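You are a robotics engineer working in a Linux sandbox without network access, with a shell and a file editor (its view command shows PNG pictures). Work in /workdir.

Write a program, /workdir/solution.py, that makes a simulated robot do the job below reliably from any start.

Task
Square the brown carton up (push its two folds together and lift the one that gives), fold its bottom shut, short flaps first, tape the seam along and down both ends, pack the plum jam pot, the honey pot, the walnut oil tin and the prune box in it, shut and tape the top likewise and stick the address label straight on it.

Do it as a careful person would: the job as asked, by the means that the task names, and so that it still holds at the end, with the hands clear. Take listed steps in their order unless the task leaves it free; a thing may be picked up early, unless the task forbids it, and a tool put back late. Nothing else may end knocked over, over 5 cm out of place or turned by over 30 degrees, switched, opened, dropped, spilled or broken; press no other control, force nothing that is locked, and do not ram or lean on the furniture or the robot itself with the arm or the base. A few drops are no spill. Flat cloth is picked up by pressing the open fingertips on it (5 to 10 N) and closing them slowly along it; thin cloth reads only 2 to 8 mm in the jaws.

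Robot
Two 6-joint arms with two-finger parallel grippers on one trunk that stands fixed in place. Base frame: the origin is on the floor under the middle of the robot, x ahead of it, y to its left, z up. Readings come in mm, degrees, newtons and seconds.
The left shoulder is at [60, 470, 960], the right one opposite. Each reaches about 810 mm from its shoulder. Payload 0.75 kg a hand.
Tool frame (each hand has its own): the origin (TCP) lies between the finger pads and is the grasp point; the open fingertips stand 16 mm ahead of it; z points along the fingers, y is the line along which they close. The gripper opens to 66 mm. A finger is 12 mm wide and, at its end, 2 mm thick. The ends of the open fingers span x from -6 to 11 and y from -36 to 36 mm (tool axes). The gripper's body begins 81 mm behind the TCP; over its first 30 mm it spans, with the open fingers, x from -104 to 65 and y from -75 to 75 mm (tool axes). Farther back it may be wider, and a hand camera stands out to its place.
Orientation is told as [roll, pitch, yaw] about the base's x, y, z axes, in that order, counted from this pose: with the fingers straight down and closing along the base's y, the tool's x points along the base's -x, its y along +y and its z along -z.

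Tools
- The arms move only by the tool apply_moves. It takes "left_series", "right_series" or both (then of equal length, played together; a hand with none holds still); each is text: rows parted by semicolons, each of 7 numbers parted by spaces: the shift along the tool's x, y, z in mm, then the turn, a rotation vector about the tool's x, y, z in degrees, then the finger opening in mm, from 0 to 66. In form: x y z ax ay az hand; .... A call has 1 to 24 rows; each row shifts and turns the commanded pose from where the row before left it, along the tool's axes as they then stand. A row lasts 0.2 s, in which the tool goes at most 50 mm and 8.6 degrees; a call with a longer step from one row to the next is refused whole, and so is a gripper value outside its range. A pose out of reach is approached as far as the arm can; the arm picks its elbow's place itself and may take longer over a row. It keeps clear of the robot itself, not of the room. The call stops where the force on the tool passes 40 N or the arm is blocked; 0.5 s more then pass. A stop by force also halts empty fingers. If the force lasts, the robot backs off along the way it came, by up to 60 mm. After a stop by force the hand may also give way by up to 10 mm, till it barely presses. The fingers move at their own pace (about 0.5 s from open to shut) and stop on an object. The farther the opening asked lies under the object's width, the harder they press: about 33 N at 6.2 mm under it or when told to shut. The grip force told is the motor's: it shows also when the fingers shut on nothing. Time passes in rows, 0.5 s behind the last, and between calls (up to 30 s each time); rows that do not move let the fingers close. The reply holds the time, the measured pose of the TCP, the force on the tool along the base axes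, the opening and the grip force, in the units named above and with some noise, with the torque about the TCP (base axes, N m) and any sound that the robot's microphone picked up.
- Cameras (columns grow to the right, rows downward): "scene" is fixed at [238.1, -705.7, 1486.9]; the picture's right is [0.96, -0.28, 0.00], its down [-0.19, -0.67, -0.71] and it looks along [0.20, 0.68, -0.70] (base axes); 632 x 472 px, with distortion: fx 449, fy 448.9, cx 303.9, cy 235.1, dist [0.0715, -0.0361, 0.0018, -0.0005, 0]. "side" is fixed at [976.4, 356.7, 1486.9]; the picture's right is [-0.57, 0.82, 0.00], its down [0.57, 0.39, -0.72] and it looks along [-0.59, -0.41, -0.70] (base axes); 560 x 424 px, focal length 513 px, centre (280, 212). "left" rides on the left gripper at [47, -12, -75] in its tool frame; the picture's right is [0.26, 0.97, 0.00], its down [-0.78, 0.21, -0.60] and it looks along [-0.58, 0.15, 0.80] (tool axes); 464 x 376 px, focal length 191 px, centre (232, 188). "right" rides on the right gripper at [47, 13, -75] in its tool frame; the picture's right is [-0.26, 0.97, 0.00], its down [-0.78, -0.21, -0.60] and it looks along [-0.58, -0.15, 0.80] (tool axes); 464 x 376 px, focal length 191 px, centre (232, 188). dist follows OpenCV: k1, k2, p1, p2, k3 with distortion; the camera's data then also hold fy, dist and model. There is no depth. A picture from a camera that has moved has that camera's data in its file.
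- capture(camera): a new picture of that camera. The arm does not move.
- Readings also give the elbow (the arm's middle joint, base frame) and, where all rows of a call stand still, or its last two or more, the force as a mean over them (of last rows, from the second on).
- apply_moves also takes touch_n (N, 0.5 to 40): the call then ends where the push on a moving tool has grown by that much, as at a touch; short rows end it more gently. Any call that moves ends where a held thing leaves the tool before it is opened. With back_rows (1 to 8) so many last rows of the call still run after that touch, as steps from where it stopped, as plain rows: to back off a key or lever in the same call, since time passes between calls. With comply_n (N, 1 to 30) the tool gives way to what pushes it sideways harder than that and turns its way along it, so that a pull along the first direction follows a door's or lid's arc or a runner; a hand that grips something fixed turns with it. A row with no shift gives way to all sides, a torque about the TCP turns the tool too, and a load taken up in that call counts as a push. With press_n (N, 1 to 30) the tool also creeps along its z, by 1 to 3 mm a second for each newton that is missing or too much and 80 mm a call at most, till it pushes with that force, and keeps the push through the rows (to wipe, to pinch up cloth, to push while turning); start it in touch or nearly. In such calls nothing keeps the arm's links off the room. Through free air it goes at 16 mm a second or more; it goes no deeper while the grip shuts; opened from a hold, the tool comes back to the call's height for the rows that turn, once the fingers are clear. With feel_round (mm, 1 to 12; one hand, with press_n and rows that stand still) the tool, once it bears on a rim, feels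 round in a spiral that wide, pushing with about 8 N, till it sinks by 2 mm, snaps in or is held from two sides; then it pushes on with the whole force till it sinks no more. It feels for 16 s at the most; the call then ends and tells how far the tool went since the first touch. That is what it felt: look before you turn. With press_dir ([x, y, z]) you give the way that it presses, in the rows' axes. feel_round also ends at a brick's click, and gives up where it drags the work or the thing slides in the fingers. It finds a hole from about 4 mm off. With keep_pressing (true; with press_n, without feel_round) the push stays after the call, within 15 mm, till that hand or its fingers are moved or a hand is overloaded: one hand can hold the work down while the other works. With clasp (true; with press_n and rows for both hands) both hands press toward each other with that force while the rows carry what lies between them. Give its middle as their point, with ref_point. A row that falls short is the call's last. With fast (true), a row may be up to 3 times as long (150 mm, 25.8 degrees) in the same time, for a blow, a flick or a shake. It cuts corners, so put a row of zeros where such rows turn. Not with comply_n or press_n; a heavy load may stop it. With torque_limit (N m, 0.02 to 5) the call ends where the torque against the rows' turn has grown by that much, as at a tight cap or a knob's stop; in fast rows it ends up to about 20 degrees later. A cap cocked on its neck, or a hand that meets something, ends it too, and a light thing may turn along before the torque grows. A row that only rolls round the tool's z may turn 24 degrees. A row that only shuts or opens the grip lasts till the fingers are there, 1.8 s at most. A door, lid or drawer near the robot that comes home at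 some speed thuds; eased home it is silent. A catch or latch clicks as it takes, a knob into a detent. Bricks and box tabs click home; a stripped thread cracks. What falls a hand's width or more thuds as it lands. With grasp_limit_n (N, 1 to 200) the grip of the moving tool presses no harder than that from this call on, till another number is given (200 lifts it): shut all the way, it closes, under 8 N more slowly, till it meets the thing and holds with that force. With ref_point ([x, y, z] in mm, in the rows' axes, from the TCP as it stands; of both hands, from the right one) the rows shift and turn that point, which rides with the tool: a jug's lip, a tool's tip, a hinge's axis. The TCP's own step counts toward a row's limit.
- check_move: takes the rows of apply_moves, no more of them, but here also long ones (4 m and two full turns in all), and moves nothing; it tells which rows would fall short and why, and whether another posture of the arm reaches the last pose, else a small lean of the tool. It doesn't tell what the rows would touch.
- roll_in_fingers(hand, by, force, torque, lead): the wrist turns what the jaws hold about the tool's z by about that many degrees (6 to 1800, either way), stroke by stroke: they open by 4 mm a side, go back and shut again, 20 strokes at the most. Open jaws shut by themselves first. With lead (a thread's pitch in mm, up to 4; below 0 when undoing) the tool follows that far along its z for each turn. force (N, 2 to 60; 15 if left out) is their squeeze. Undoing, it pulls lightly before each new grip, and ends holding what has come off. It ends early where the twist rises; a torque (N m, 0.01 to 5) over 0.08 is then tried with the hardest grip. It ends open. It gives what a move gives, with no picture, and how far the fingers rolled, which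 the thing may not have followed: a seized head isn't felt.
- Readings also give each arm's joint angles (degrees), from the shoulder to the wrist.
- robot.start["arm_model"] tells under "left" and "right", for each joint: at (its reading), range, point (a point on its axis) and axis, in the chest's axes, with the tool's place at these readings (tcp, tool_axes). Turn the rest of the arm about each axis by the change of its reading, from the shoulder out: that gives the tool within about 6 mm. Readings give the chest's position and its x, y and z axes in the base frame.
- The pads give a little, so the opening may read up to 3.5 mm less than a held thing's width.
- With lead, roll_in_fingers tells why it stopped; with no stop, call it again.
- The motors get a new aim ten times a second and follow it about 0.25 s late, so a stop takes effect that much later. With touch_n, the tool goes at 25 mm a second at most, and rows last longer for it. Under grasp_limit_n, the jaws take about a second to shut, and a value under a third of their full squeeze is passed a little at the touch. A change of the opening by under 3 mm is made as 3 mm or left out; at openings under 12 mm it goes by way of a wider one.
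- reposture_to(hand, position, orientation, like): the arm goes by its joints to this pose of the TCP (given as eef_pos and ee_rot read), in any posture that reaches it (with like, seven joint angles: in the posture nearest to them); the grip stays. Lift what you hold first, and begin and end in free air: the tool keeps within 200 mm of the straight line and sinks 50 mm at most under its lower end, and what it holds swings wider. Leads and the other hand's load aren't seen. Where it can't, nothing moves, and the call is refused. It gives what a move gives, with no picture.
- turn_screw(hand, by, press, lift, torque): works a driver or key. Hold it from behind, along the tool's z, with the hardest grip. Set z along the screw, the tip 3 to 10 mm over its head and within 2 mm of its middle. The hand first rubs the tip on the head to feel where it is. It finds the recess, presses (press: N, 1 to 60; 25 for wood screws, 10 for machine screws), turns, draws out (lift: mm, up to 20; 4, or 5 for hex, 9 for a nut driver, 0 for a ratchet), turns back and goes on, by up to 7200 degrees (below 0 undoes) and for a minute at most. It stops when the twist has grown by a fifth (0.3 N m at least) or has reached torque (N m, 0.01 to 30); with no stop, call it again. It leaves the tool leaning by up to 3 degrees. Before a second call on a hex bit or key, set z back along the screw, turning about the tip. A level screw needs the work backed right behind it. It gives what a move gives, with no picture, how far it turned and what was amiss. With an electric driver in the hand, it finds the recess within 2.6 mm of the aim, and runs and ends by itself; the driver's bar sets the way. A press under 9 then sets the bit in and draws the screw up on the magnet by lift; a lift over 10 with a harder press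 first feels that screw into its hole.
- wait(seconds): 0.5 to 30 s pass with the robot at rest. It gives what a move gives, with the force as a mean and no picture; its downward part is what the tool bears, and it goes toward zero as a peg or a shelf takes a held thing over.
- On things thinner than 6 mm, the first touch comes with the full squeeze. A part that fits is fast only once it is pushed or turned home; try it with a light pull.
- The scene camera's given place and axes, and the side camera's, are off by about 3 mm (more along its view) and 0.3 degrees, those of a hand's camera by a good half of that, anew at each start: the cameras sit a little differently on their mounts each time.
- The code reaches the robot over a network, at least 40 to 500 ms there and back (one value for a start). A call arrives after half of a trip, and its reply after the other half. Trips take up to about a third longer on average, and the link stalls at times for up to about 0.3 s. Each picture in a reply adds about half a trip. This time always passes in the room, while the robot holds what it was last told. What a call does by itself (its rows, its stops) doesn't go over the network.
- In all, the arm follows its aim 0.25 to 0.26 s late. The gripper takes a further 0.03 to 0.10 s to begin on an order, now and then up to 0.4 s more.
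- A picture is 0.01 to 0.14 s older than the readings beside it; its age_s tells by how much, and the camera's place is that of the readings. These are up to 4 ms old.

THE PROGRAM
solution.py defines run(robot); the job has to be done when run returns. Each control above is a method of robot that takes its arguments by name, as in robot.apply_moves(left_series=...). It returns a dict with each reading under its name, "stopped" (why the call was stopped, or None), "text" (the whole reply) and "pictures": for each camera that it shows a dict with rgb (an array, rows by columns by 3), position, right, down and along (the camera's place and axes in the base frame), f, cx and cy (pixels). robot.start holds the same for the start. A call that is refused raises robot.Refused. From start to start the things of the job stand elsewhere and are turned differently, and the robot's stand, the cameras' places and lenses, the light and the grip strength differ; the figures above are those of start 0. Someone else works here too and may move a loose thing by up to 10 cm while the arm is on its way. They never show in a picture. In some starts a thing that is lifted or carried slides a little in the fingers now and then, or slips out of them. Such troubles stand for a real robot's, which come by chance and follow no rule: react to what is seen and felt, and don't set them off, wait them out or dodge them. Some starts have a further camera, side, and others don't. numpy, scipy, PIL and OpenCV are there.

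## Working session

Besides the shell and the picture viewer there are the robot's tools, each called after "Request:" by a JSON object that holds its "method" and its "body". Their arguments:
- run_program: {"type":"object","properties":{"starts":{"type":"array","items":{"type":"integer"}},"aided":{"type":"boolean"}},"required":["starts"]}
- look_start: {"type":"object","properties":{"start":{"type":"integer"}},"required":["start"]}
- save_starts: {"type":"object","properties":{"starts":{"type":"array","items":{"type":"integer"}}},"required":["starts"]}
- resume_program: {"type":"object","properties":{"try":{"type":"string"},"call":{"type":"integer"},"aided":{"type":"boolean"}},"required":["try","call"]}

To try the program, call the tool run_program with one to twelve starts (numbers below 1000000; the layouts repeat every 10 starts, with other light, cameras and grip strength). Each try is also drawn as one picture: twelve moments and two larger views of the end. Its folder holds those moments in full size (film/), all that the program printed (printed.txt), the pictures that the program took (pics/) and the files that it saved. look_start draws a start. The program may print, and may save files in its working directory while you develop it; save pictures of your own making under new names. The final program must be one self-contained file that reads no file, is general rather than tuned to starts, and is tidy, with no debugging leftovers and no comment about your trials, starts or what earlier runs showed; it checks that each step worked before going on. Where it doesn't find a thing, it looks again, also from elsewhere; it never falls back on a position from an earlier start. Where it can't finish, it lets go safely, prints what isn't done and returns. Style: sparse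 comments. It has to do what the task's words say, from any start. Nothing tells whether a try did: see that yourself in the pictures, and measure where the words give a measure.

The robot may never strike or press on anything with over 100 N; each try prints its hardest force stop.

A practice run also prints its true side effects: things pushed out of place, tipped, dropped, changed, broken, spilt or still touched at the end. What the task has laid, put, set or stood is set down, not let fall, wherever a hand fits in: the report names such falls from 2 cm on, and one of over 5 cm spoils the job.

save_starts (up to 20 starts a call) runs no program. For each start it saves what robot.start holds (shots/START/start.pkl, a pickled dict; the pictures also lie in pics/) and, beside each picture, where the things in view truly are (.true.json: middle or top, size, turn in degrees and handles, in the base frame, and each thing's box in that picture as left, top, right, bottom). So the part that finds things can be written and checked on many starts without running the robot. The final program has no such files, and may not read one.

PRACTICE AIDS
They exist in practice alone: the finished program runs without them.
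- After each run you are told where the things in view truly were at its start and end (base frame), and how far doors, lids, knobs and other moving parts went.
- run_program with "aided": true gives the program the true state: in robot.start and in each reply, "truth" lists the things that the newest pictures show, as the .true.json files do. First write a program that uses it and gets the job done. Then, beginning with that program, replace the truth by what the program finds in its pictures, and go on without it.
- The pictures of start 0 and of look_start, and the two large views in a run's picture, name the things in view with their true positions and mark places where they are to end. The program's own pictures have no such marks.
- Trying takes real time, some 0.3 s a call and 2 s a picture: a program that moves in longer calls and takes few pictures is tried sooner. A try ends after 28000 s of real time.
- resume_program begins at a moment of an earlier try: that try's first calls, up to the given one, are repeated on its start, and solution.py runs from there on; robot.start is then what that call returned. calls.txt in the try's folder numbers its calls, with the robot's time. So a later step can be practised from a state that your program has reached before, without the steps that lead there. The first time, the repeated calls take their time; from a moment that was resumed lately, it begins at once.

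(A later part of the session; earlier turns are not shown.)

```bash
cd /workdir && cat src/c_camera.py src/c_edges.py src/d_carton.py src/d_things.py
```

```text
class View:
    """A picture with its lens and place. The place of a hand's picture follows the arm's calibration."""

    def __init__(self, picture, arm=None):
        self.rgb, self.arm = np.ascontiguousarray(picture['rgb'][:, :, :3], np.uint8), arm
        self.lens = np.array([[picture['f'], 0, picture['cx']], [0, picture.get('fy', picture['f']), picture['cy']], [0, 0, 1]])
        self.dist = np.array(picture.get('dist', np.zeros(5)), float)
        self.told = Pose(picture['position'], axes(picture['along'], x=picture['right']))
        if arm:
            self.q, self.on_tool = arm.q.copy(), arm.reading.inv @ self.told
        self.locate()

    def locate(self):
        self.pose = self.arm.pose_at(self.q) @ self.arm.mount @ self.on_tool if self.arm else self.told

    def project(self, points):
        """Pixels of points; those behind the camera or far off its axis land outside the picture."""
        local = self.pose.inv @ points
        depth = local[..., 2]
        seen = depth > (0.3 if self.arm else 0.6) * norm(local)
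        x, y = (local[..., k] / np.where(seen, depth, 1) for k in (0, 1))
        if self.dist.any():
            k1, k2, p1, p2, k3 = self.dist
            r2 = x * x + y * y
            gain = 1 + r2 * (k1 + r2 * (k2 + r2 * k3))
            x, y = x * gain + 2 * p1 * x * y + p2 * (r2 + 2 * x * x), y * gain + p1 * (r2 + 2 * y * y) + 2 * p2 * x * y
        pixels = np.stack([x, y], -1) * self.lens.diagonal()[:2] + self.lens[:2, 2]
        return np.where(seen[..., None], pixels, -1000.0)

    def blot_out(self, bodies):
        """Marks the pixels that these convex clouds of points cover as not to be used."""
        free = np.full(self.rgb.shape[:2], 255, np.uint8)
        for points in bodies:
            local = self.pose.inv @ points
            if local[:, 2].max() > 10:
                pixels = local[:, :2] / np.maximum(local[:, 2:], 5) * self.lens[0, 0] + self.lens[:2, 2]
                cv2.fillConvexPoly(free, cv2.convexHull(pixels.astype(np.int32)), 0)
        self.image = np.dstack([cv2.GaussianBlur(self.rgb, (0, 0), 0.6), cv2.erode(free, np.ones((7, 7)))])

    def sample(self, image, points):
        """Values of a picture-sized image at a two-dimensional grid of points; zero outside."""
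        pixels = self.project(points).astype(np.float32)
        return cv2.remap(image, pixels[..., 0], pixels[..., 1], cv2.INTER_LINEAR)


def finger_mask(views):
    """The pixels of a hand's camera that its own open fingers leave free."""
    dark = np.percentile([view.rgb.max(2) for view in views], 80, axis=0)
    dark = dark < 0.5 * np.percentile(dark, 80)
    return 1 - cv2.dilate(dark.astype(np.uint8), np.ones((7, 7)))


def features(view, free):
    """SIFT features of the picture as if it looked straight down: rays (camera axes), descriptors, angles."""
    focal, half = 240, 400
    down = lambda u, v: np.stack([(half - v) / focal, (half - u) / focal, -np.ones_like(u, float)], -1)
    points = view.pose.p + down(*np.meshgrid(np.arange(2 * half), np.arange(2 * half)))
    grey = (255 * (cv2.cvtColor(view.rgb, cv2.COLOR_RGB2GRAY) / 255) ** 0.7).astype(np.uint8)
    mask = cv2.erode(view.sample(free, points), np.ones((7, 7)))
    left, top, width, height = cv2.boundingRect(mask)
    used = np.s_[top:top + height + 1, left:left + width + 1]
    keys, words = cv2.SIFT_create(1500, contrastThreshold=0.012).detectAndCompute(view.sample(grey, points[used]), mask[used])
    if len(keys) < 2:
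        return np.zeros((2, 3)) + Z, np.zeros((2, 128), np.float32), np.zeros(2)
    rays = unit(down(*((np.array([key.pt for key in keys]) + (left, top)).T - 0.25)))
    return rays @ view.pose.R, np.sqrt(words / words.sum(1, keepdims=True)), np.array([key.angle for key in keys], np.float32)


def match_views(views, found):
    """Index pairs of views and the rays of the features that they share."""
    matches = []
    for i, j in itertools.combinations(range(len(views)), 2):
        (rays_i, words_i, angles_i), (rays_j, words_j, angles_j) = found[i], found[j]
        baseline = views[j].pose.p - views[i].pose.p
        if norm(baseline) < 30:
            continue
        likeness = words_i @ words_j.T
        likeness[np.abs(np.abs(angles_i[:, None] - angles_j) - 180) < 155] = 0
        rows, best = np.arange(len(rays_i)), likeness.argmax(1)
        top, mutual = likeness[rows, best], likeness.argmax(0)[best] == rows
        likeness[rows, best] = 0
        normals = unit(np.cross(baseline, rays_i @ views[i].pose.R.T))
        off_plane = np.abs((normals * (rays_j[best] @ views[j].pose.R.T)).sum(1))
        good = mutual & (1 - top < 0.56 * (1 - likeness.max(1))) & (off_plane < 0.25)
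        if good.sum() >= 6:
            matches.append(np.c_[np.tile([i, j], (good.sum(), 1)), rays_i[good], rays_j[best[good]]])
    if not matches:
        raise Failure('the hand cameras show nothing to calibrate the arms on')
    matches = np.vstack(matches)
    return matches[:, 0].astype(int), matches[:, 1].astype(int), matches[:, 2:5], matches[:, 5:]


class Calibration:
    """Joint offsets, arm bases and camera mounts from features that the hands' pictures share."""
    SPREAD = np.tile([1, 0.6, 0.6, 4, 4, 5, 4, 4, 4, 0.3, 0.3, 0.3, 1.5, 1.5, 1.5, 0.2, 0.2, 0.2], 2)

    def __init__(self, arms, views):
        self.arms, self.views = arms, views
        for arm in arms:
            arm.free = finger_mask([view for view in views if view.arm is arm])
        self.i, self.j, self.rays_i, self.rays_j = match_views(views, [features(view, view.arm.free) for view in views])

    def apply(self, values):
        for arm, own in zip(self.arms, values.reshape(2, 18)):
            arm.offsets, arm.mount = own[:6], Pose.small(own[12:])
            arm.base = Pose(arm.shoulder) @ Pose.small(own[6:12]) @ Pose(-arm.shoulder)
        for view in self.views:
            view.locate()
        return np.array([view.pose.p for view in self.views]), np.array([view.pose.R for view in self.views])

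    def rays(self, values):
        places, turns = self.apply(values)
        a, b = np.einsum('nij,nj->ni', turns[self.i], self.rays_i), np.einsum('nij,nj->ni', turns[self.j], self.rays_j)
        return places[self.i], places[self.j] - places[self.i], a, b

    def errors(self, values):
        _, baseline, a, b = self.rays(values)
        return (baseline * np.cross(a, b)).sum(1) / np.hypot(norm(np.cross(baseline, a)), norm(np.cross(baseline, b)))

    def solve(self):
        values = np.zeros(36)
        for scale in (0.08, 0.05, 0.03, 0.02, 0.012, 0.008, 0.005, 0.003, 0.002, 0.002, 0.002, 0.002):
            errors = self.errors(values)
            slopes = np.column_stack([(self.errors(values + 0.01 * step) - errors) / 0.01 for step in np.eye(36)])
            weights = 1 / (1 + (errors / scale) ** 2) ** 2 / max(2 * scale, 0.004) ** 2
            normal = (slopes.T * weights) @ slopes + np.diag(self.SPREAD ** -2.0)
            values = values - np.linalg.solve(normal, (slopes.T * weights) @ errors + values / self.SPREAD ** 2)
        self.values, self.good = values, np.abs(self.errors(values)) < 0.003
        self.covariance = np.linalg.inv(normal)
        return self.good.mean()

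    def points(self):
        place, baseline, a, b = self.rays(self.values)
        normal = np.cross(a, b)
        depth = (np.cross(baseline, b) * normal).sum(1) / (normal * normal).sum(1)
        return (place + a * depth[:, None])[self.good & (depth > 0) & (norm(normal) > 0.15)]
def ramp(value, low, high):
    return np.clip((value - low) / (high - low), 0, 1)


def tones(rgb):
    """Logarithms of brightness, red over green and green over blue."""
    red, green, blue = np.moveaxis(np.log(rgb[..., :3] + 12.0), -1, 0)
    return green, red - green, green - blue


# How much a colour looks like that of a thing, from its tones.
COLOURS = {'card': lambda light, red, yellow: ramp(red, 0.13, 0.24) * ramp(yellow, 0.25, 0.38) * ramp(red - yellow, 0.2, 0.05),
           'plum': lambda light, red, yellow: ramp(red - yellow, 0.1, 0.4) * ramp(yellow, 0.3, 0.1) * ramp(light, 4.7, 4.2),
           'honey': lambda light, red, yellow: ramp(yellow - red, 0.45, 0.8) * ramp(red, 0.1, 0.25),
           'green': lambda light, red, yellow: ramp(red, -0.02, -0.14) * ramp(yellow, 0.25, 0.4),
           'blue': lambda light, red, yellow: ramp(yellow, 0.02, -0.15) * ramp(red, 0.25, 0.1),
           'red': lambda light, red, yellow: ramp(red - yellow, 0.15, 0.4) * ramp(red, 0.3, 0.5),
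           'white': lambda light, red, yellow: ramp(light, 4.5, 4.9) * ramp(yellow, 0.32, 0.22) * ramp(red, 0.3, 0.2),
           'any': lambda light, red, yellow: np.ones_like(light)}


def outline(corners, step=18):
    """Pieces of a convex polygon's border: middle, half length and the way to its inside."""
    pieces = []
    for a, b in zip(corners, np.roll(corners, -1, 0)):
        count = int(np.ceil(norm(b - a) / step))
        inward = np.mean(corners, 0) - a
        inward = unit(inward - unit(b - a) * (inward @ unit(b - a)))
        pieces += [(a + (b - a) * (k + 0.5) / count, (b - a) / count / 2, inward) for k in range(count)]
    return np.array(pieces)


def rectangle(length, width, centre=0 * Z, step=18):
    return outline(centre + vec((1, 1, 0), (-1, 1, 0), (-1, -1, 0), (1, -1, 0)) * (length / 2, width / 2, 0), step)


def circle(radius, centre=0 * Z, count=24):
    return outline(np.array([centre + radius * heading(angle) for angle in np.arange(count) * 360 / count]), radius)


def cuboid(size, centre):
    """Edges and box of a block."""
    faces = [rectangle(*size[:2], centre + side * size[2] / 2 * Z) for side in (1, -1)]
    return np.vstack(faces), [(Pose(centre), size / 2)]


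def placed(pose, edges):
    return edges @ pose.R.T + vec(1, 0, 0)[:, None] * pose.p


def hidden(points, eye, boxes):
    """Which of the points lie behind one of the boxes."""
    covered = np.zeros(len(points), bool)
    for frame, half in boxes:
        origin, ends = frame.inv @ eye, frame.inv @ (points + 4 * unit(eye - points))
        crossings = (vec(-1, 1)[:, None, None] * (half - 1) - origin) / (ends - origin + 1e-9)
        covered |= np.maximum(crossings.min(0).max(1), 0) < np.minimum(crossings.max(0).min(1), 1)
    return covered


def probe(view, edges, boxes, colour, reach):
    """Looks across the edges that are in sight for steps in colour.

    Gives their indices, the direction across each, the size of a pixel there, the offsets tried and the evidence at these."""
    middle, along, inward = edges.transpose(1, 0, 2)
    ray = middle - view.pose.p
    across, pixel = np.cross(unit(ray), along), np.abs(ray @ view.pose.R[:, 2]) / view.lens[0, 0]
    seen = (norm(across) > pixel) & (view.sample(view.image, middle[None])[0, :, 3] > 0)
    seen[seen] = ~hidden(middle[seen], view.pose.p, boxes)
    if not seen.any():
        return None
    across = unit(across[seen] * np.copysign(1, (across * inward).sum(1))[seen, None])
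    middle, along, pixel = middle[seen], along[seen], pixel[seen]
    step = np.maximum(reach / 24, 0.45 * pixel)
    offsets, gap = step[:, None] * np.arange(-24, 25), np.maximum(1.2 * pixel, step)[:, None]
    sides = []
    for shift in (offsets + gap, offsets - gap, offsets + 2.2 * gap):
        line = middle[:, None] + shift[..., None] * across[:, None]
        sides.append(np.mean([view.sample(view.image, line + share * along[:, None]) for share in (-0.75, -0.25, 0.25, 0.75)], 0))
    contrast = sum((gain * (inner - outer)) ** 2 for gain, inner, outer in zip((5, 18, 10), tones(sides[0]), tones(sides[1])))
    peak = contrast >= ndimage.maximum_filter1d(contrast, 3, axis=1)
    evidence = peak * contrast / (contrast + 1) * (0.15 + 0.85 * COLOURS[colour](*tones(sides[2])))
    usable = np.minimum(sides[0][..., 3], sides[1][..., 3]) > 250
    return np.flatnonzero(seen), across, pixel, offsets, np.where(usable, evidence, 0), usable


class Match:
    """Fits a shape to the edges in pictures. shape(values) gives its edges and its boxes; values start from zero."""

    def __init__(self, views, shape, spread, colour='any', slack=1.5):
        self.views, self.shape, self.spread, self.colour = views, shape, np.array(spread, float), colour
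        self.slack = slack
        self.centre = self.values = np.zeros(len(spread))
        self.random = np.random.default_rng(0)
        self.quality, self.support, self.doubt = 0.0, 0.0, self.spread

    def measure(self, reach):
        edges, boxes = self.shape(self.values)
        slopes = np.stack([(self.shape(self.values + 0.1 * step)[0] - edges)[:, 0] / 0.1 for step in np.eye(len(self.values))], -1)
        found = [each for view in self.views for each in [probe(view, edges, boxes, self.colour, reach)] if each]
        if not found:
            return False
        index, across, self.pixel, self.offsets, self.evidence, self.usable = map(np.concatenate, zip(*found))
        self.slopes = np.einsum('ni,nik->nk', across, slopes[index])
        return True

    def search(self, reach, blur, share=1.0):
        """Takes the best of many random changes. Returns its score."""
        if not self.measure(reach):
            return 0.0
        width = (blur + self.pixel)[:, None, None]
        nearness = np.maximum(1 - ((self.offsets[:, :, None] - self.offsets[:, None]) / width) ** 2, 0)
        scores = np.where(self.usable, (self.evidence[:, None] * nearness).max(2), 0.3)
        scores[:, [0, -1]] = 0.15
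        step, rows, best = self.offsets[:, 25], np.arange(len(scores)), np.zeros(len(self.values))
        for stage in range(8):
            changed = self.random.random((500, len(best))) < (np.arange(len(best)) < 3 if stage < 2 else 0.35)
            tries = best + changed * self.random.normal(size=changed.shape) * self.spread * share * (1.2 if stage < 4 else 0.4)
            tries[0] = best
            cells = np.clip(np.rint(tries @ self.slopes.T / step) + 24, 0, 48).astype(int)
            total = scores[rows, cells].sum(1) - 0.6 * (((self.values + tries - self.centre) / self.spread) ** 2).sum(1)
            best = tries[total.argmax()]
        self.values = self.values + best
        return total.max() - 0.3 * len(rows)

    def polish(self, blur):
        if not self.measure(6):
            return
        change = np.zeros(len(self.values))
        for width in np.linspace(2 * blur, blur, 5):
            misses = self.offsets - (self.slopes @ change)[:, None]
            pulls = self.evidence ** 2 * np.exp(-0.5 * (misses / (width + 0.6 * self.pixel[:, None])) ** 2)
            trust = pulls.sum(1) / (pulls.sum(1) + 0.1)
            weights = trust / (self.slack + self.pixel) ** 2
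            normal = (self.slopes.T * weights) @ self.slopes + np.diag(self.spread ** -2)
            wanted = (pulls * misses).sum(1) / (pulls.sum(1) + 1e-9)
            change += np.linalg.solve(normal, self.slopes.T @ (weights * wanted) - (self.values + change - self.centre) / self.spread ** 2)
        self.values, self.doubt = self.values + change, np.sqrt(np.linalg.inv(normal).diagonal())
        self.support = trust.sum()
        self.quality = self.support / (len(trust) + 3)

    def fit(self, starts=None):
        """Searches round each start, which sets the first values, and refines the most promising."""
        tried = []
        for start in [[]] if starts is None else starts:
            self.centre = self.values = np.r_[start, np.zeros(len(self.spread) - len(start))]
            tried.append((self.search(34, 5), self.centre, self.values))
        refined = []
        for _, self.centre, self.values in sorted(tried, key=lambda each: -each[0])[:3]:
            self.search(24, 4, 0.6)
            refined.append((self.search(12, 2.5, 0.3), self.centre, self.values))
        _, self.centre, self.values = max(refined, key=lambda each: each[0])
        for blur in (1.2, 0.8):
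            self.polish(blur)
        return self


def spots(views, colour, height, region, size, count=4):
    """Places on a level plane where the pictures agree on a patch of this colour and about this size."""
    grid = block(*region, (height, height), step=2)
    grid = grid.reshape(-1, (grid[:, 0] == grid[0, 0]).sum(), 3)
    votes, weights = 0.0, 0.05
    for view in views:
        seen, ray = view.sample(view.image, grid), grid - view.pose.p
        weight = (seen[..., 3] > 250) * (ray[..., 2] / norm(ray)) ** 2 * 250 / norm(ray)
        votes, weights = votes + weight * COLOURS[colour](*tones(seen)), weights + weight
    inner, outer = (ndimage.gaussian_filter(votes / weights, size * share / 2) for share in (0.3, 0.9))
    score = inner - outer
    peaks = np.argwhere((score == ndimage.maximum_filter(score, 15)) & (score > 0.06))
    return [grid[i, j] for i, j in sorted(peaks, key=lambda peak: -score[tuple(peak)])[:count]]
TABLE = 740.0
LENGTH, WIDTH, HEIGHT, FLAP, CARD = 220.0, 150.0, 101.0, 76.0, 3.5
LONG, SHORT = ('front', 'back'), ('left', 'right')
TOP, BOTTOM = 1, -1


def panel_edges(width):
    """A wall's creases at its top, its bottom and one side, and a flap's free edges."""
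    flat = lambda half, low, high: outline(vec((half, 0, low), (half, 0, high), (-half, 0, high), (-half, 0, low)) - CARD / 2 * Y, 25)
    wall, flap = flat(width / 2 + CARD, -HEIGHT / 2 - 1, HEIGHT / 2 + 1), flat(width / 2 - 3, 0, FLAP)
    return [wall[wall[:, 2] @ inward > 0.5] for inward in (-Z, Z, -X)], flap[flap[:, 2, 2] < 0.5]


PANEL_EDGES = [panel_edges(WIDTH), panel_edges(LENGTH)]


class Carton:
    """The carton: z points to its top, x along the seam to its left wall, y to its back wall."""

    def __init__(self, pose, shear=90.0, folds=None):
        self.pose, self.shear = pose, shear
        self.folds = {(side, end): 0.0 for side in LONG + SHORT for end in (TOP, BOTTOM)} | (folds or {})

    def but(self, pose=None, shear=None, folds=None):
        return Carton(pose or self.pose, shear or self.shear, self.folds | (folds or {}))

    def wall(self, side):
        """Frame in the middle of a wall: y points inward."""
        slant = WIDTH / 2 * heading(180 - self.shear)
        middle, turn = {'front': (-slant, 0), 'back': (slant, 180), 'left': (LENGTH / 2 * X, 180 - self.shear),
                        'right': (-LENGTH / 2 * X, -self.shear)}[side]
        return self.pose @ Pose(middle, rot_z(turn)) @ Pose(-CARD / 2 * Y)

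    def hinge(self, side, end):
        """Frame in the middle of a crease: y points inward, z along the unfolded flap."""
        return self.wall(side) @ Pose(end * (HEIGHT / 2 - CARD * (side in SHORT)) * Z, rot_y(90 - 90 * end))

    def flap(self, side, end, fold=None):
        return self.hinge(side, end) @ Pose(R=rot_x(-(self.folds[side, end] if fold is None else fold)))

    def panels(self):
        """Frame, half width and the span along z of every wall and flap."""
        for side in LONG + SHORT:
            half = (LENGTH if side in LONG else WIDTH) / 2
            yield self.wall(side), half, -HEIGHT / 2, HEIGHT / 2
            for end in (TOP, BOTTOM):
                yield self.flap(side, end), half - 3, 0, FLAP

    def points(self, step=300):
        return np.vstack([frame @ block((-half, half), (0, 0), (low, high), step=step) for frame, half, low, high in self.panels()])

    def boxes(self):
        return [(frame @ Pose((low + high) / 2 * Z), vec(half, CARD / 2, (high - low) / 2)) for frame, half, low, high in self.panels()]

    def edges(self, like):
        """The outer edges, without the creases that lie flat in the carton `like`."""
        pieces = []
        for side in LONG + SHORT:
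            wall, flap = PANEL_EDGES[side in LONG]
            bent = [abs(like.folds[side, TOP]) > 18, abs(like.folds[side, BOTTOM]) > 18, like.shear > 18 or side in SHORT]
            pieces += [placed(self.wall(side), edges) for edges, shown in zip(wall, bent) if shown]
            pieces += [placed(self.flap(side, end), flap) for end in (TOP, BOTTOM)]
        return np.vstack(pieces)

    def resting(self, gap=0.0):
        """The same carton with its lowest point that far over the table."""
        return self.but(self.pose + (TABLE + gap - self.points()[:, 2].min()) * Z)

    def grasp(self, side, end, along, radius, roll=1, lean=0.0):
        """Tool pose that takes a flap from its free edge."""
        return self.flap(side, end) @ Pose.placing(TIP, vec(along, 0, radius), rot_y(lean) @ axes(-Z, x=roll * X))


GUN = np.vstack([block((-12, 170), (0, 30), (-29, 29), step=25), block((174, 294), (23, 43), (-20, 20), step=25)]
                + [vec(103, 60, side) + 50 * heading(angle) for angle in range(0, 360, 30) for side in (-25, 25)])
GOODS = {'plum jam pot': vec(52, 52, 62), 'honey pot': vec(52, 52, 62),
         'walnut oil tin': vec(70, 40, 60), 'prune box': vec(85, 45, 40)}
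LABEL = vec(114, 76)
class Thing:
    """A rigid thing: its edges, the boxes that hide them, its bulk, and the coloured patch on top by which it is found."""

    def __init__(self, edges, boxes, bulk, colour, patch, size, region, rest, turns, border='any'):
        self.edges, self.boxes, self.bulk, self.colour, self.patch, self.size = edges, boxes, bulk, colour, patch, size
        self.region, self.rest, self.turns, self.border = region, rest, turns, border

    def at(self, pose):
        return placed(pose, self.edges), [(pose @ frame, half) for frame, half in self.boxes]

    def tint(self, views, pose):
        """How well the patch has its colour, in the picture that shows that best."""
        points = pose @ (self.patch + block(*[(-0.3 * self.size, 0.3 * self.size)] * 2, (0, 0), step=3))[None]
        seen = [view.sample(view.image, points) for view in views]
        return max((COLOURS[self.colour](*tones(each)) * (each[..., 3] > 250)).mean() for each in seen)

    def refine(self, views, pose, turns=(0,), rise=0.3):
        moved = lambda values: pose.turned(values[2] * Z, pose @ self.patch) + vec(*values[:2], values[3])
        spread = (6, 6, 8 if len(self.turns) > 1 else 0.1, rise)
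        match = Match(views, lambda values: self.at(moved(values)), spread, self.border).fit([(0, 0, turn) for turn in turns])
        match.pose = moved(match.values)
        match.good = match.quality > 0.55 and match.doubt[:2].max() < 1.4 and self.tint(views, match.pose) > 0.3
        return match

    def find(self, views, rise=0.3):
        """The match at the first patch of the right colour that has the thing's shape."""
        for spot in spots(views, self.colour, (self.rest @ self.patch)[2], self.region, self.size):
            match = self.refine(views, Pose.placing(self.patch, spot, self.rest.R), self.turns, rise)
            if match.good:
                return match
        return None


def package(name, colour):
    size, region, rest = GOODS[name], ((290, 680), (100, 500)), Pose(TABLE * Z)
    top = size[2] * Z
    edges, boxes = cuboid(size - vec(1, 1, 0), top / 2)
    if 'pot' in name:
        return Thing(np.vstack([circle(25, top - Z, 16), circle(18.7, top, 12)]), [], boxes, colour, top, 37, region, rest, [0])
    return Thing(edges, boxes, boxes, colour, top, size[1], region, rest, range(0, 180, 20))


def tape_gun():
    """Its origin is the middle of the roller; x points to the handle, y to the roll, z down when it lies."""
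    hub = vec(104.5, 58.7, -25.5)
    handle, boxes = cuboid(vec(131, 15.5, 28.5), vec(228, 32.6, 0))
    far_rim = circle(54, hub + 49.7 * Z, 36)
    edges = np.vstack([circle(37.5, hub, 36), circle(54, hub, 36), far_rim[far_rim[:, 0, 0] > 130], circle(12.3, hub * Z, 8), handle])
    roll = [(Pose(hub * (1, 1, 0), rot_z(turn)), vec(47, 25, 24)) for turn in (0, 60, 120)]
    return Thing(edges, boxes + roll, [(Pose((140, 50, 0)), vec(154, 63, 29))], 'red', hub, 70,
                 ((540, 840), (60, 320)), Pose((0, 0, TABLE + 29), axes(-Z, x=Y)), range(-45, 46, 15))


THINGS = {'plum jam pot': package('plum jam pot', 'plum'), 'honey pot': package('honey pot', 'honey'),
          'walnut oil tin': package('walnut oil tin', 'green'), 'prune box': package('prune box', 'blue'), 'tape gun': tape_gun(),
          'label': Thing(rectangle(*LABEL, step=12), [], [(Pose((15, 0, -37)), vec(72, 60, 38))], 'white', 18 * X, 76,
                         ((290, 640), (-500, -220)), Pose((TABLE + 75) * Z), range(-45, 46, 15), 'white')}


def carton_match(views, guess, spread, starts=None):
    """Fits the carton's place, turn, shear and folds."""
    lowest = lambda carton: min(carton.wall(side).p[2] for side in LONG)

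    def changed(values):
        x, y, yaw, shear = values[:4]
        folds = {flap: fold + change for (flap, fold), change in zip(guess.folds.items(), values[4:])}
        carton = Carton(Pose(guess.pose.p, rot_z(yaw) @ guess.pose.R), guess.shear + shear, folds)
        return carton.but(carton.pose + vec(x, y, lowest(guess) - lowest(carton)))

    def shape(values):
        carton = changed(values)
        return carton.edges(guess), carton.boxes()

    match = Match(views, shape, spread, 'card').fit(starts)
    match.carton = changed(match.values)
    return match


def flat_carton(x, y):
    carton = Carton(Pose(R=axes(X, x=Y)), 2)
    return carton.but(carton.pose + vec(x, y, TABLE + 2) - carton.wall('front').p)
```

```bash
cd /workdir && cat src/e_travel.py src/f_sight.py src/g_square.py
```

```text
FURNITURE = [(Pose((800, 0, TABLE - 30)), vec(510, 1000, 30)),  # the table
             (Pose((-100, 0, 813)), vec(280, 700, 30)),  # the robot's platform
             (Pose((640, -170, TABLE), rot_y(20)) @ Pose((100, 0, 200)), vec(100, 240, 220))]  # the back of the bench


def distance(points, boxes):
    """How far each point is from the nearest box."""
    return np.min([norm(np.maximum(np.abs(frame.inv @ points) - half, 0)) for frame, half in boxes], axis=0)


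class Traveller(Body):
    """Finds free ways for the arms among the known things."""

    def __init__(self, robot):
        super().__init__(robot)
        self.things = {}

    def clearance(self, arm, joints):
        """Distance from the arm, at each of these postures, to the things and to the other arm."""
        other = self.right if arm is self.left else self.left
        centres, radii = other.shell(other.aim_q, other.grip)
        shells = [arm.shell(q, arm.grip) for q in joints]
        points, own = np.array([shell[0] for shell in shells]), shells[0][1]
        gaps = np.array([(cdist(each, centres) - radii).min(1) for each in points])
        return (np.minimum(gaps, distance(points, FURNITURE + self.boxes)) - own).min(1)

    @property
    def boxes(self):
        return sum(self.things.values(), [])

    def roomy(self, arm, poses, enough, lift=0):
        """Those of the poses within easy reach that leave the hand enough room, or else the most."""
        poses = [pose for pose in poses if any(q[2] > 46 and arm.margin(q) > 4 for q in arm.solutions(pose))]
        require(poses, f'the {arm.name} hand cannot reach so far')
        points = np.vstack([hand_points(arm.grip), arm.load])
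        rooms = [min(enough, distance(pose @ points + np.linspace(0 * Z, lift * Z, 5)[:, None], self.boxes).min()) for pose in poses]
        return [pose for pose, room in zip(poses, rooms) if room > max(rooms) - 1.5]

    def find_way(self, arm, goal, room):
        """Corners of a short way by the joints that keeps this much room, or less only near its ends."""
        ends, random = np.array([arm.aim_q, goal]), np.random.default_rng(0)
        tight = self.clearance(arm, ends)

        def free(joints):
            wanted = np.minimum(room, (tight + cdist(joints[:, :3], ends[:, :3])).min(1) - 2)
            return self.clearance(arm, joints) >= wanted

        def passable(a, b):
            joints = np.linspace(a, b, int(np.abs((b - a) / (1.5, 1.5, 2, 5, 5, 10)).max()) + 2)
            return all(free(joints[k::4]).all() for k in (2, 0, 1, 3) if k < len(joints))

        if passable(*ends):
            return [goal]
        retreats = [arm.joints_for(arm.pose_at(q).ahead(-back) + up * Z, q)
                    for q in ends for back, up in ((50, 0), (0, 60), (50, 100), (120, 0), (0, 180))]
        strewn = ends[0] + random.random((150, 1)) * (goal - ends[0]) + vec(0, -20, 0, 0, 0, 0) + random.normal(size=(150, 6)) * 22
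        strewn[:, 4] = np.sign(goal[4]) * np.maximum(np.abs(strewn[:, 4]), 12)
        corners = np.array([q for q in [*retreats, *strewn] if q is not None and arm.margin(q) > 3 and q[2] > 52])
        corners = np.vstack([ends, corners[free(corners)]])
        weighted = corners * (1, 1, 0.7, 0.4, 0.4, 0.2)
        costs, checked = cdist(weighted, weighted) ** 1.2 + 25, set()
        for _ in range(250):
            before = dijkstra(costs, indices=1, return_predecessors=True)[1]
            if before[0] < 0:
                break
            way = [0]
            while way[-1] != 1:
                way.append(before[way[-1]])
            for leg in zip(way, way[1:]):
                if leg not in checked and not passable(*corners[list(leg)]):
                    costs[leg] = costs[leg[::-1]] = 0
                    break
                checked.add(leg)
            else:
                return list(corners[way[1:]])
        return None

    def travel(self, arm, *routes, wrist=0):
        """Goes to the start of whichever route of poses suits the arm best, and returns that route."""
        options = []
        for route in routes:
            poses = dense(route if isinstance(route, list) else [route])
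            for q in arm.solutions(poses[0]):
                path = arm.track(poses, q)
                if path and wrist * q[4] >= 0:
                    ease = min(20, min(map(arm.margin, path))) + min(20, min(abs(each[4]) for each in path))
                    options.append((ease - norm(q - arm.aim_q) / 60 - 3 * (q[4] * arm.aim_q[4] < 0), q, route))
        for room, (_, q, route) in itertools.product((40, 22), sorted(options, key=lambda option: -option[0])):
            way = self.find_way(arm, q, room)
            if way:
                if not all(self.swing(arm, corner) for corner in way):
                    raise Failure(f'the {arm.name} arm was stopped on its way')
                return route
        raise Failure(f'the {arm.name} arm finds no way to {np.round(poses[0].p)}')

    def approach(self, arm, grip, *routes):
        """Travels with the fingers set to this opening."""
        if grip < arm.grip:
            self.set_grip(arm, grip)
        arm.grip = grip
        return self.travel(arm, *routes)
SURVEY = vec((-5, 1, 118, 41, 67, -44), (21, 16, 85, 27, 51, -130), (53, -12, 132, -68, 45, -104), (61, 18, 88, -47, 52, -53),
             (64, 36, 69, -53, 76, -74), (68, 9, 95, -41, 70, -13), (49, 37, 63, 6, 95, -2), (35, 31, 63, 11, 50, 81),
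             (44, 36, 69, 35, 32, 118), (30, 35, 63, -9, 85, 78))


class Sight(Traveller):
    """Keeps track of where things are."""

    def view(self, camera, with_load=False):
        arm = {each.name: each for each in self.arms}.get(camera)
        view = View(self.call('capture', camera=camera)['pictures'][camera], arm)
        if not arm:
            view.pose = self.fixed[camera] @ view.told
        loads = [each.pose @ each.load for each in self.arms if len(each.load) and not with_load]
        view.blot_out([part for each in self.arms for part in each.bodies(each is arm)] + loads)
        return view

    def views(self, *arms, **options):
        return [self.view(camera, **options) for camera in [*self.fixed, *(arm.name for arm in arms)]]

    def peer(self, arm, target, distance=250, attempt=0):
        """A picture of the target from above, with the target clear of the fingers."""
        toward = atand(*(target - arm.shoulder)[1::-1])
        poses = []
        for side, slope in itertools.product(np.roll((0, 50, -50), -attempt)[:2], (72, 58)):
            sight = heading(toward + side, -slope)
            for roll in range(0, 360, 45):
                camera = Pose(target - distance * sight, axes(sight, x=heading(roll)) @ rot_x(-24))
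                poses.append(camera @ arm.camera.inv)
        near = lambda pose: min((norm(q - arm.aim_q) for q in arm.solutions(pose) if q[2] > 55 and q[4] * arm.aim_q[4] > 0), default=999)
        self.travel(arm, *sorted(self.roomy(arm, poses, 50), key=near)[:4])
        self.call('wait', seconds=0.5)
        return self.view(arm.name)

    def calibrate(self):
        """Shows the bench to both hands' cameras from many sides and corrects the arms' readings by what they see."""
        views = []
        require(self.swing(self.right, SURVEY[0]), 'the right arm is blocked')
        for arm in self.arms:
            for q in SURVEY:
                require(self.swing(arm, q), f'the {arm.name} arm is blocked')
                self.call('wait', seconds=0.5)
                views.append(self.view(arm.name))
            arm.camera = views[-1].on_tool
            self.swing(arm, SURVEY[0] if arm is self.left else SURVEY[2])
        require(Calibration(self.arms, views).solve() > 0.25, 'the arms cannot be calibrated')
        return views

    def level(self, views, places, rises):
        """Shifts the arms so that things which stand on the table lie at its height."""
        terms = np.c_[np.ones(len(places)), (np.array(places)[:, :2] - (470, 0)) * np.radians(1)]
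        rise, along_x, along_y = np.linalg.solve(terms.T @ terms + np.diag([0.05, 50, 50]), terms.T @ rises)
        shift = Pose(-rise * Z).turned(vec(-along_y, along_x, 0), vec(470, 0, TABLE))
        for arm in self.arms:
            arm.base = shift @ arm.base
            arm.pose = arm.pose_at(arm.q)
        for view in views:
            view.locate()

    def align(self, camera):
        """Corrects the aim of a fixed camera by the things that the hands have found."""
        view = self.view(camera)
        parts = [THINGS[name].at(pose) for name, pose in self.places.items()] + [(self.carton.edges(self.carton), self.carton.boxes())]
        edges, boxes = np.vstack([part[0] for part in parts]), sum((part[1] for part in parts), [])
        middle = vec(470, 0, TABLE)
        frame = Pose(middle, axes(middle - view.pose.p, x=X))
        swivel = lambda values: Pose().turned(frame.R @ vec(-values[1], values[0], 0) * 57.3 / norm(middle - view.pose.p), view.pose.p)
        moved = lambda values: swivel(values) @ frame @ Pose(values[3] * Z, rot_z(values[2])) @ frame.inv
        shape = lambda values: (placed(moved(values), edges), [(moved(values) @ pose, half) for pose, half in boxes])
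        match = Match([view], shape, (7, 7, 0.3, 5)).fit()
        if match.quality > 0.4 and match.support > 20:
            self.fixed[camera] = moved(match.values).inv
        else:
            del self.fixed[camera]
        return match

    def survey(self):
        self.fixed = {camera: Pose() for camera in self.robot.start['pictures'] if camera not in ('left', 'right')}
        self.places = {}
        views = self.calibrate()
        found = {name: thing.find(views, rise=3) for name, thing in THINGS.items()}
        found = {name: match.pose for name, match in found.items() if match}
        require(found, 'nothing of the job is to be seen')
        self.level(views, [pose.p for pose in found.values()], [pose.p[2] - THINGS[name].rest.p[2] for name, pose in found.items()])
        for name, pose in found.items():
            self.note(name, THINGS[name].refine(views, self.note(name, pose)).pose)
        self.carton = flat_carton(450, 20)
        require(self.search_carton(views[::2], self.carton, self.leeway(self.carton)), 'the flat carton is not to be seen')
        for name in THINGS:
            if name not in found:
                self.find(name)
        for camera in list(self.fixed):
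            self.align(camera)

    def note(self, name, pose):
        thing = THINGS[name]
        pose = self.places[name] = Pose((*pose.p[:2], thing.rest.p[2]), pose.R)
        self.things[name] = [(pose @ frame, half) for frame, half in thing.bulk]
        return pose

    def spot(self, name, views):
        """Finds a thing in these pictures: where it was last seen, or else anywhere on its part of the bench."""
        thing = THINGS[name]
        match = name in self.places and thing.refine(views, self.places[name])
        if not (match and match.good):
            match = thing.find(views)
        return match and self.note(name, match.pose)

    def find(self, name):
        """Goes to look for a thing, from several sides if need be."""
        thing = THINGS[name]
        arm = self.right if name == 'label' else self.left
        middle = vec(*np.mean(thing.region, 1), TABLE)
        for attempt in range(5):
            target = self.places[name] @ thing.patch if name in self.places and attempt < 3 else middle
            pose = self.spot(name, [self.peer(arm, target, 230 + 25 * attempt, attempt)])
            if pose:
                return pose
        raise Failure(f'the {name} is not to be found')

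    def close_in(self, arm, name, routes, **options):
        """Goes to the start of one of routes(place) and looks whether the thing is still there. Returns that route."""
        place = self.places[name]
        for _ in range(4):
            del self.things[name]
            choices = routes(place)
            self.note(name, place)
            route = self.travel(arm, *choices, **options)
            self.call('wait', seconds=0.5)
            seen = self.spot(name, [self.view(arm.name)])
            if seen and norm(seen.p - place.p) < 10 and place.gap(seen)[1] < 8:
                del self.things[name]
                return [seen @ place.inv @ pose for pose in route]
            place = seen or self.find(name)
        raise Failure(f'the {name} does not stay in sight')

    def leeway(self, guess):
        """How far place, turn, shear and folds may be from the guess."""
        folds = [10 if fold != self.carton.folds[flap] else 0.05 if abs(fold) < 1 else 3 for flap, fold in guess.folds.items()]
        return [9, 9, 5, 0.05 if guess.shear < 5 else 8 if guess.shear != self.carton.shear else 1.5] + folds

    def accept(self, match):
        good = match.quality > 0.45 and match.support > 15
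        if good:
            self.carton = match.carton
            self.things['carton'] = self.carton.boxes()
        return good

    def search_carton(self, views, guess, leeway):
        starts = itertools.product(range(-105, 106, 42), range(-105, 106, 42), (-12, 12))
        return self.accept(carton_match(views, guess, leeway, starts))

    def look(self, guess=None):
        """Finds the carton, near where it is thought to be."""
        guess = guess or self.carton
        leeway, views = self.leeway(guess), self.views(*self.arms)
        self.carton = guess
        return self.accept(carton_match(views, guess, leeway)) or self.search_carton(views, guess, leeway)
BACK, FRONT = ('back', BOTTOM), ('front', BOTTOM)
CREASE = Pose(-HEIGHT / 2 * Z, axes(Y, x=Z))
OPENING_PLACE = Pose((420, 25, TABLE + 2))
SQUEEZING_PLACE = Pose((420, -30, TABLE), rot_z(43))
STATIONS = {BOTTOM: Pose((378, 40, TABLE), rot_z(45)), TOP: Pose((397, 28, TABLE), rot_z(52))}


def at_tip(point, R):
    return Pose.placing(TIP, point, R)


def slanted(azimuth, elevation):
    return axes(heading(azimuth, elevation), x=-Z)


class Squaring:
    """Opens the flat carton and leaves it square at the station, bottom up."""

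    @property
    def crease(self):
        """Frame of the lying carton's lowest bottom crease: x toward its top, y toward its left fold."""
        return self.carton.wall('front') @ CREASE

    def lying(self, crease, shear, fold):
        carton = self.carton.but(shear=shear, folds={BACK: fold})
        return carton.but(crease @ (carton.wall('front') @ CREASE).inv @ carton.pose)

    def standing(self, place, shear, back, front=0.0, gap=0.0):
        return Carton(place @ Pose(R=rot_x(180)), shear, {BACK: back, FRONT: front}).resting(gap)

    def holds_card(self, arm):
        return 1.2 < arm.width < 5.5

    def take_flap(self, arm, grasp, grip=36):
        """Grips the flap that `grasp` tells for a carton."""
        for _ in range(3):
            self.approach(arm, grip, [grasp(self.carton).ahead(-60), grasp(self.carton)])
            self.look()
            self.lead({arm: [grasp(self.carton).ahead(-back) for back in (52, 40, 18)]}, speed=12)
            self.settle({arm: grasp(self.carton)}, tolerance=3, tries=2)
            self.set_grip(arm, 0)
            if self.holds_card(arm):
                return
            self.let_go(arm)
        raise Failure(f'the {arm.name} hand cannot grip the flap')

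    def let_go(self, *arms):
        self.follow({arm: (arm.aim, 40, 0 * Z) for arm in arms}, rest=2)
        self.follow({arm: arm.aim.ahead(-60) for arm in arms}, speed=12)

    def hold_flat(self):
        """Presses a left fingertip on the carton, after sliding it to where there is room to open it."""
        left = self.left
        spot = lambda crease, up: at_tip(crease @ vec(62, -88, 9 + up), axes(heading(-60, -48), x=heading(210)))
        self.approach(left, 0, [spot(self.crease, 70), spot(self.crease, 0), spot(OPENING_PLACE, 0)])
        self.look()
        start = self.crease
        self.lead({left: [spot(start, 40), spot(start, 12), (spot(start, 2), 0, -3 * Z), (spot(start, 0), 0, -6 * Z)]})
        goal = Pose(OPENING_PLACE.p, start.R)
        if start.gap(goal)[0] > 15:
            self.lead({left: [spot(each, 0) for each in dense([start, goal], 15)[1:]]}, free=Z, limit=25)
            self.carton = self.lying(goal, self.carton.shear, 0)
        self.press({left: -10 * Z}, rest=1)
        self.look()

    def catch_flap(self, height):
        """Slides the right hand's lower finger under the upper bottom flap, lifts it and grips it."""
        left, right = self.left, self.right
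        finger = lambda out, up: self.crease @ Pose.placing(TIP + 34 * Y, vec(-out, -127, up), rot_y(38) @ axes(X, x=-Y))
        under = lambda angle, radius: finger(radius * cosd(angle), 6 + radius * sind(angle))
        self.approach(right, OPEN, [finger(95, 70), finger(88, height), under(36, 42)])
        self.lead({right: [finger(92, 25), finger(90, 10)]}, speed=15)
        self.settle({right: finger(87, height)})
        self.move(right, right.aim + 20 * self.crease.R[:, 0], speed=4, rest=2)
        anchor = Pose((*left.pose.p[:2], left.aim.p[2]), left.aim.R), 0, self.crease.R @ vec(-2.5, 0, -10)
        arc = [under(*each) for each in ((4, 68), (10, 64), (20, 61), (30, 58), (38, 55), (40, 48), (40, 44))]
        self.lead({left: [anchor] * len(arc), right: arc}, free=Z)
        self.move(right, [(right.aim @ Pose((0, 31 * k, 0)), OPEN * (1 - k)) for k in (0.25, 0.5, 0.75, 1)], speed=4, rest=3)
        return self.holds_card(right)

    def raise_flap(self):
        """Leaves the upper bottom flap standing up, as a handle."""
        left, right = self.left, self.right
        self.hold_flat()
        for height in (2, 0.5, 3.5, 2):
            if self.catch_flap(height):
                break
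            self.let_go(right)
            self.look()
        else:
            raise Failure('no finger gets under the flap')
        self.move(left, [(left.aim + 25 * Z, 0, 0 * Z), left.aim + vec(-20, 120, 120)], speed=15)
        self.look(self.carton.but(folds={BACK: -38}))
        along, _, radius = self.carton.flap(*BACK).inv @ (right.pose @ TIP)
        bent = lambda fold, push: (self.lying(OPENING_PLACE, 2, fold).grasp(*BACK, along, radius, -1), 0, -push * Z)
        self.lead({right: [bent(*each) for each in ((-45, 0), (-60, 2), (-75, 4), (-90, 5), (-98, 5), (-75, 2), (-55, 0), (-48, 0))]})
        self.let_go(right)
        self.look(self.lying(OPENING_PLACE, 2, -46))

    def by_back_flap(self, carton):
        return carton.grasp(*BACK, -62, 44, -1, -16)

    def by_front_flap(self, carton):
        return carton.grasp(*FRONT, -75, 44, 1, -18)

    def open_sleeve(self):
        """The left hand pins the side on the table; the right lifts the free fold and pushes it toward the other."""
        left, right = self.left, self.right
        self.take_flap(right, self.by_back_flap)
        self.lead({right: [self.by_back_flap(self.lying(OPENING_PLACE, 2, -50))] * 2})
        self.look(self.lying(OPENING_PLACE, 2, -50))
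        crease = self.crease
        pin = lambda out, left_by, up, slope: crease @ at_tip(vec(-out, left_by - 68, up), axes(heading(-8, -slope), x=-Y))
        self.approach(left, 0, [pin(100, 60, 110, 48), pin(85, 10, 45, 45), pin(50, 0, 2, 41)])
        self.lead({left: [pin(85, 10, 45, 45), pin(62, 0, 20, 42), pin(50, 0, 8, 41), pin(50, 0, 8, 41)]}, speed=12)
        self.move(left, (left.aim - 6 * Z, 0, -15 * Z), rest=1)
        opened = lambda shear: self.by_back_flap(self.lying(crease, shear, -50))
        self.lead({right: [opened(shear) for shear in (6, 12, 20, 30, 40, 50, 62, 75, 88, 100, 112, 120, 120)]}, limit=25)
        self.move(right, [opened(shear) for shear in (105, 90, 78, 68)], speed=10, rest=1)
        self.move(left, (pin(50, 0, 14, 41), 0, 0 * Z))
        self.lead({left: [pin(62, 0, 24, 44), pin(85, 0, 40, 48), pin(102, 5, 50, 50), pin(104, 80, 60, 50)]}, speed=12)
        self.look(self.lying(crease, 66, -50))
        require(45 < self.carton.shear < 110 and self.holds_card(right), 'the carton has not opened')
        self.travel(left, at_tip(vec(340, 260, 1020), slanted(-50, -60)))

    def stand_up(self):
        """Lifts the sleeve by its flap and stands it on its top flaps."""
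        right, place = self.right, SQUEEZING_PLACE
        self.look()
        start, way = self.carton, []
        for share in np.linspace(0, 1, 13):
            tip, turn = 74 * share, (place.yaw - start.pose.yaw) * np.clip((share - 0.2) / 0.7, 0, 1)
            pose = Pose(start.pose.p + share * (place.p - start.pose.p), rot_z(turn) @ rot_y(tip) @ start.pose.R)
            way.append(start.but(pose, folds={BACK: -50 + 9 * (cosd(tip) - 1.4 * sind(tip))}).resting(18))
        self.move(right, [self.by_back_flap(carton) for carton in way], speed=15, rest=1)
        for fold in (-42, -32):
            self.settle({right: self.by_back_flap(self.standing(place, start.shear, fold))}, tolerance=3, tries=2)
        self.look(self.standing(place, start.shear + 4, -32))
        require(self.carton.pose.R[2, 2] < -0.97 and self.holds_card(right), 'the carton does not stand')

    def carry(self, cartons, push=0.0, **options):
        """Moves both hands, on the long bottom flaps, through these states of the carton."""
        effort = lambda carton: push * max(0, carton.shear - 70) / 70 * carton.pose.R @ heading(90 - carton.shear)
        self.lead({self.left: [(self.by_front_flap(carton), 0, -effort(carton)) for carton in cartons],
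                   self.right: [(self.by_back_flap(carton), 0, effort(carton)) for carton in cartons]}, speed=10, **options)

    def squeeze(self, peak):
        """Pushes the folds on past square, so that the creases spring back to it."""
        sheared = lambda shear: self.standing(SQUEEZING_PLACE, shear, -30, -22, 3)
        self.carry([sheared(shear) for shear in np.arange(peak, self.carton.shear, -10)[::-1]] + [sheared(peak)], 6)
        self.look(sheared(peak))
        self.carry([sheared(shear) for shear in (125, 110, 98, 90, 90)])

    def square_up(self):
        self.raise_flap()
        self.open_sleeve()
        self.stand_up()
        self.take_flap(self.left, lambda carton: self.by_front_flap(carton.but(folds={FRONT: carton.folds[FRONT] - 12})), 50)
        self.squeeze(142)
        self.carry([self.standing(SQUEEZING_PLACE, 90, fold, fold, 1) for fold in (-45, -60, -75, -75, -55, -40)])
        self.carry([self.standing(place, 90, -38, -38, 4) for place in dense([SQUEEZING_PLACE, STATIONS[BOTTOM]], 30)[1:]]
                   + [self.standing(STATIONS[BOTTOM], 90, -38, -38)] * 2)
        self.let_go(*self.arms)
        self.look(self.standing(STATIONS[BOTTOM], 88, -38, -38))
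```

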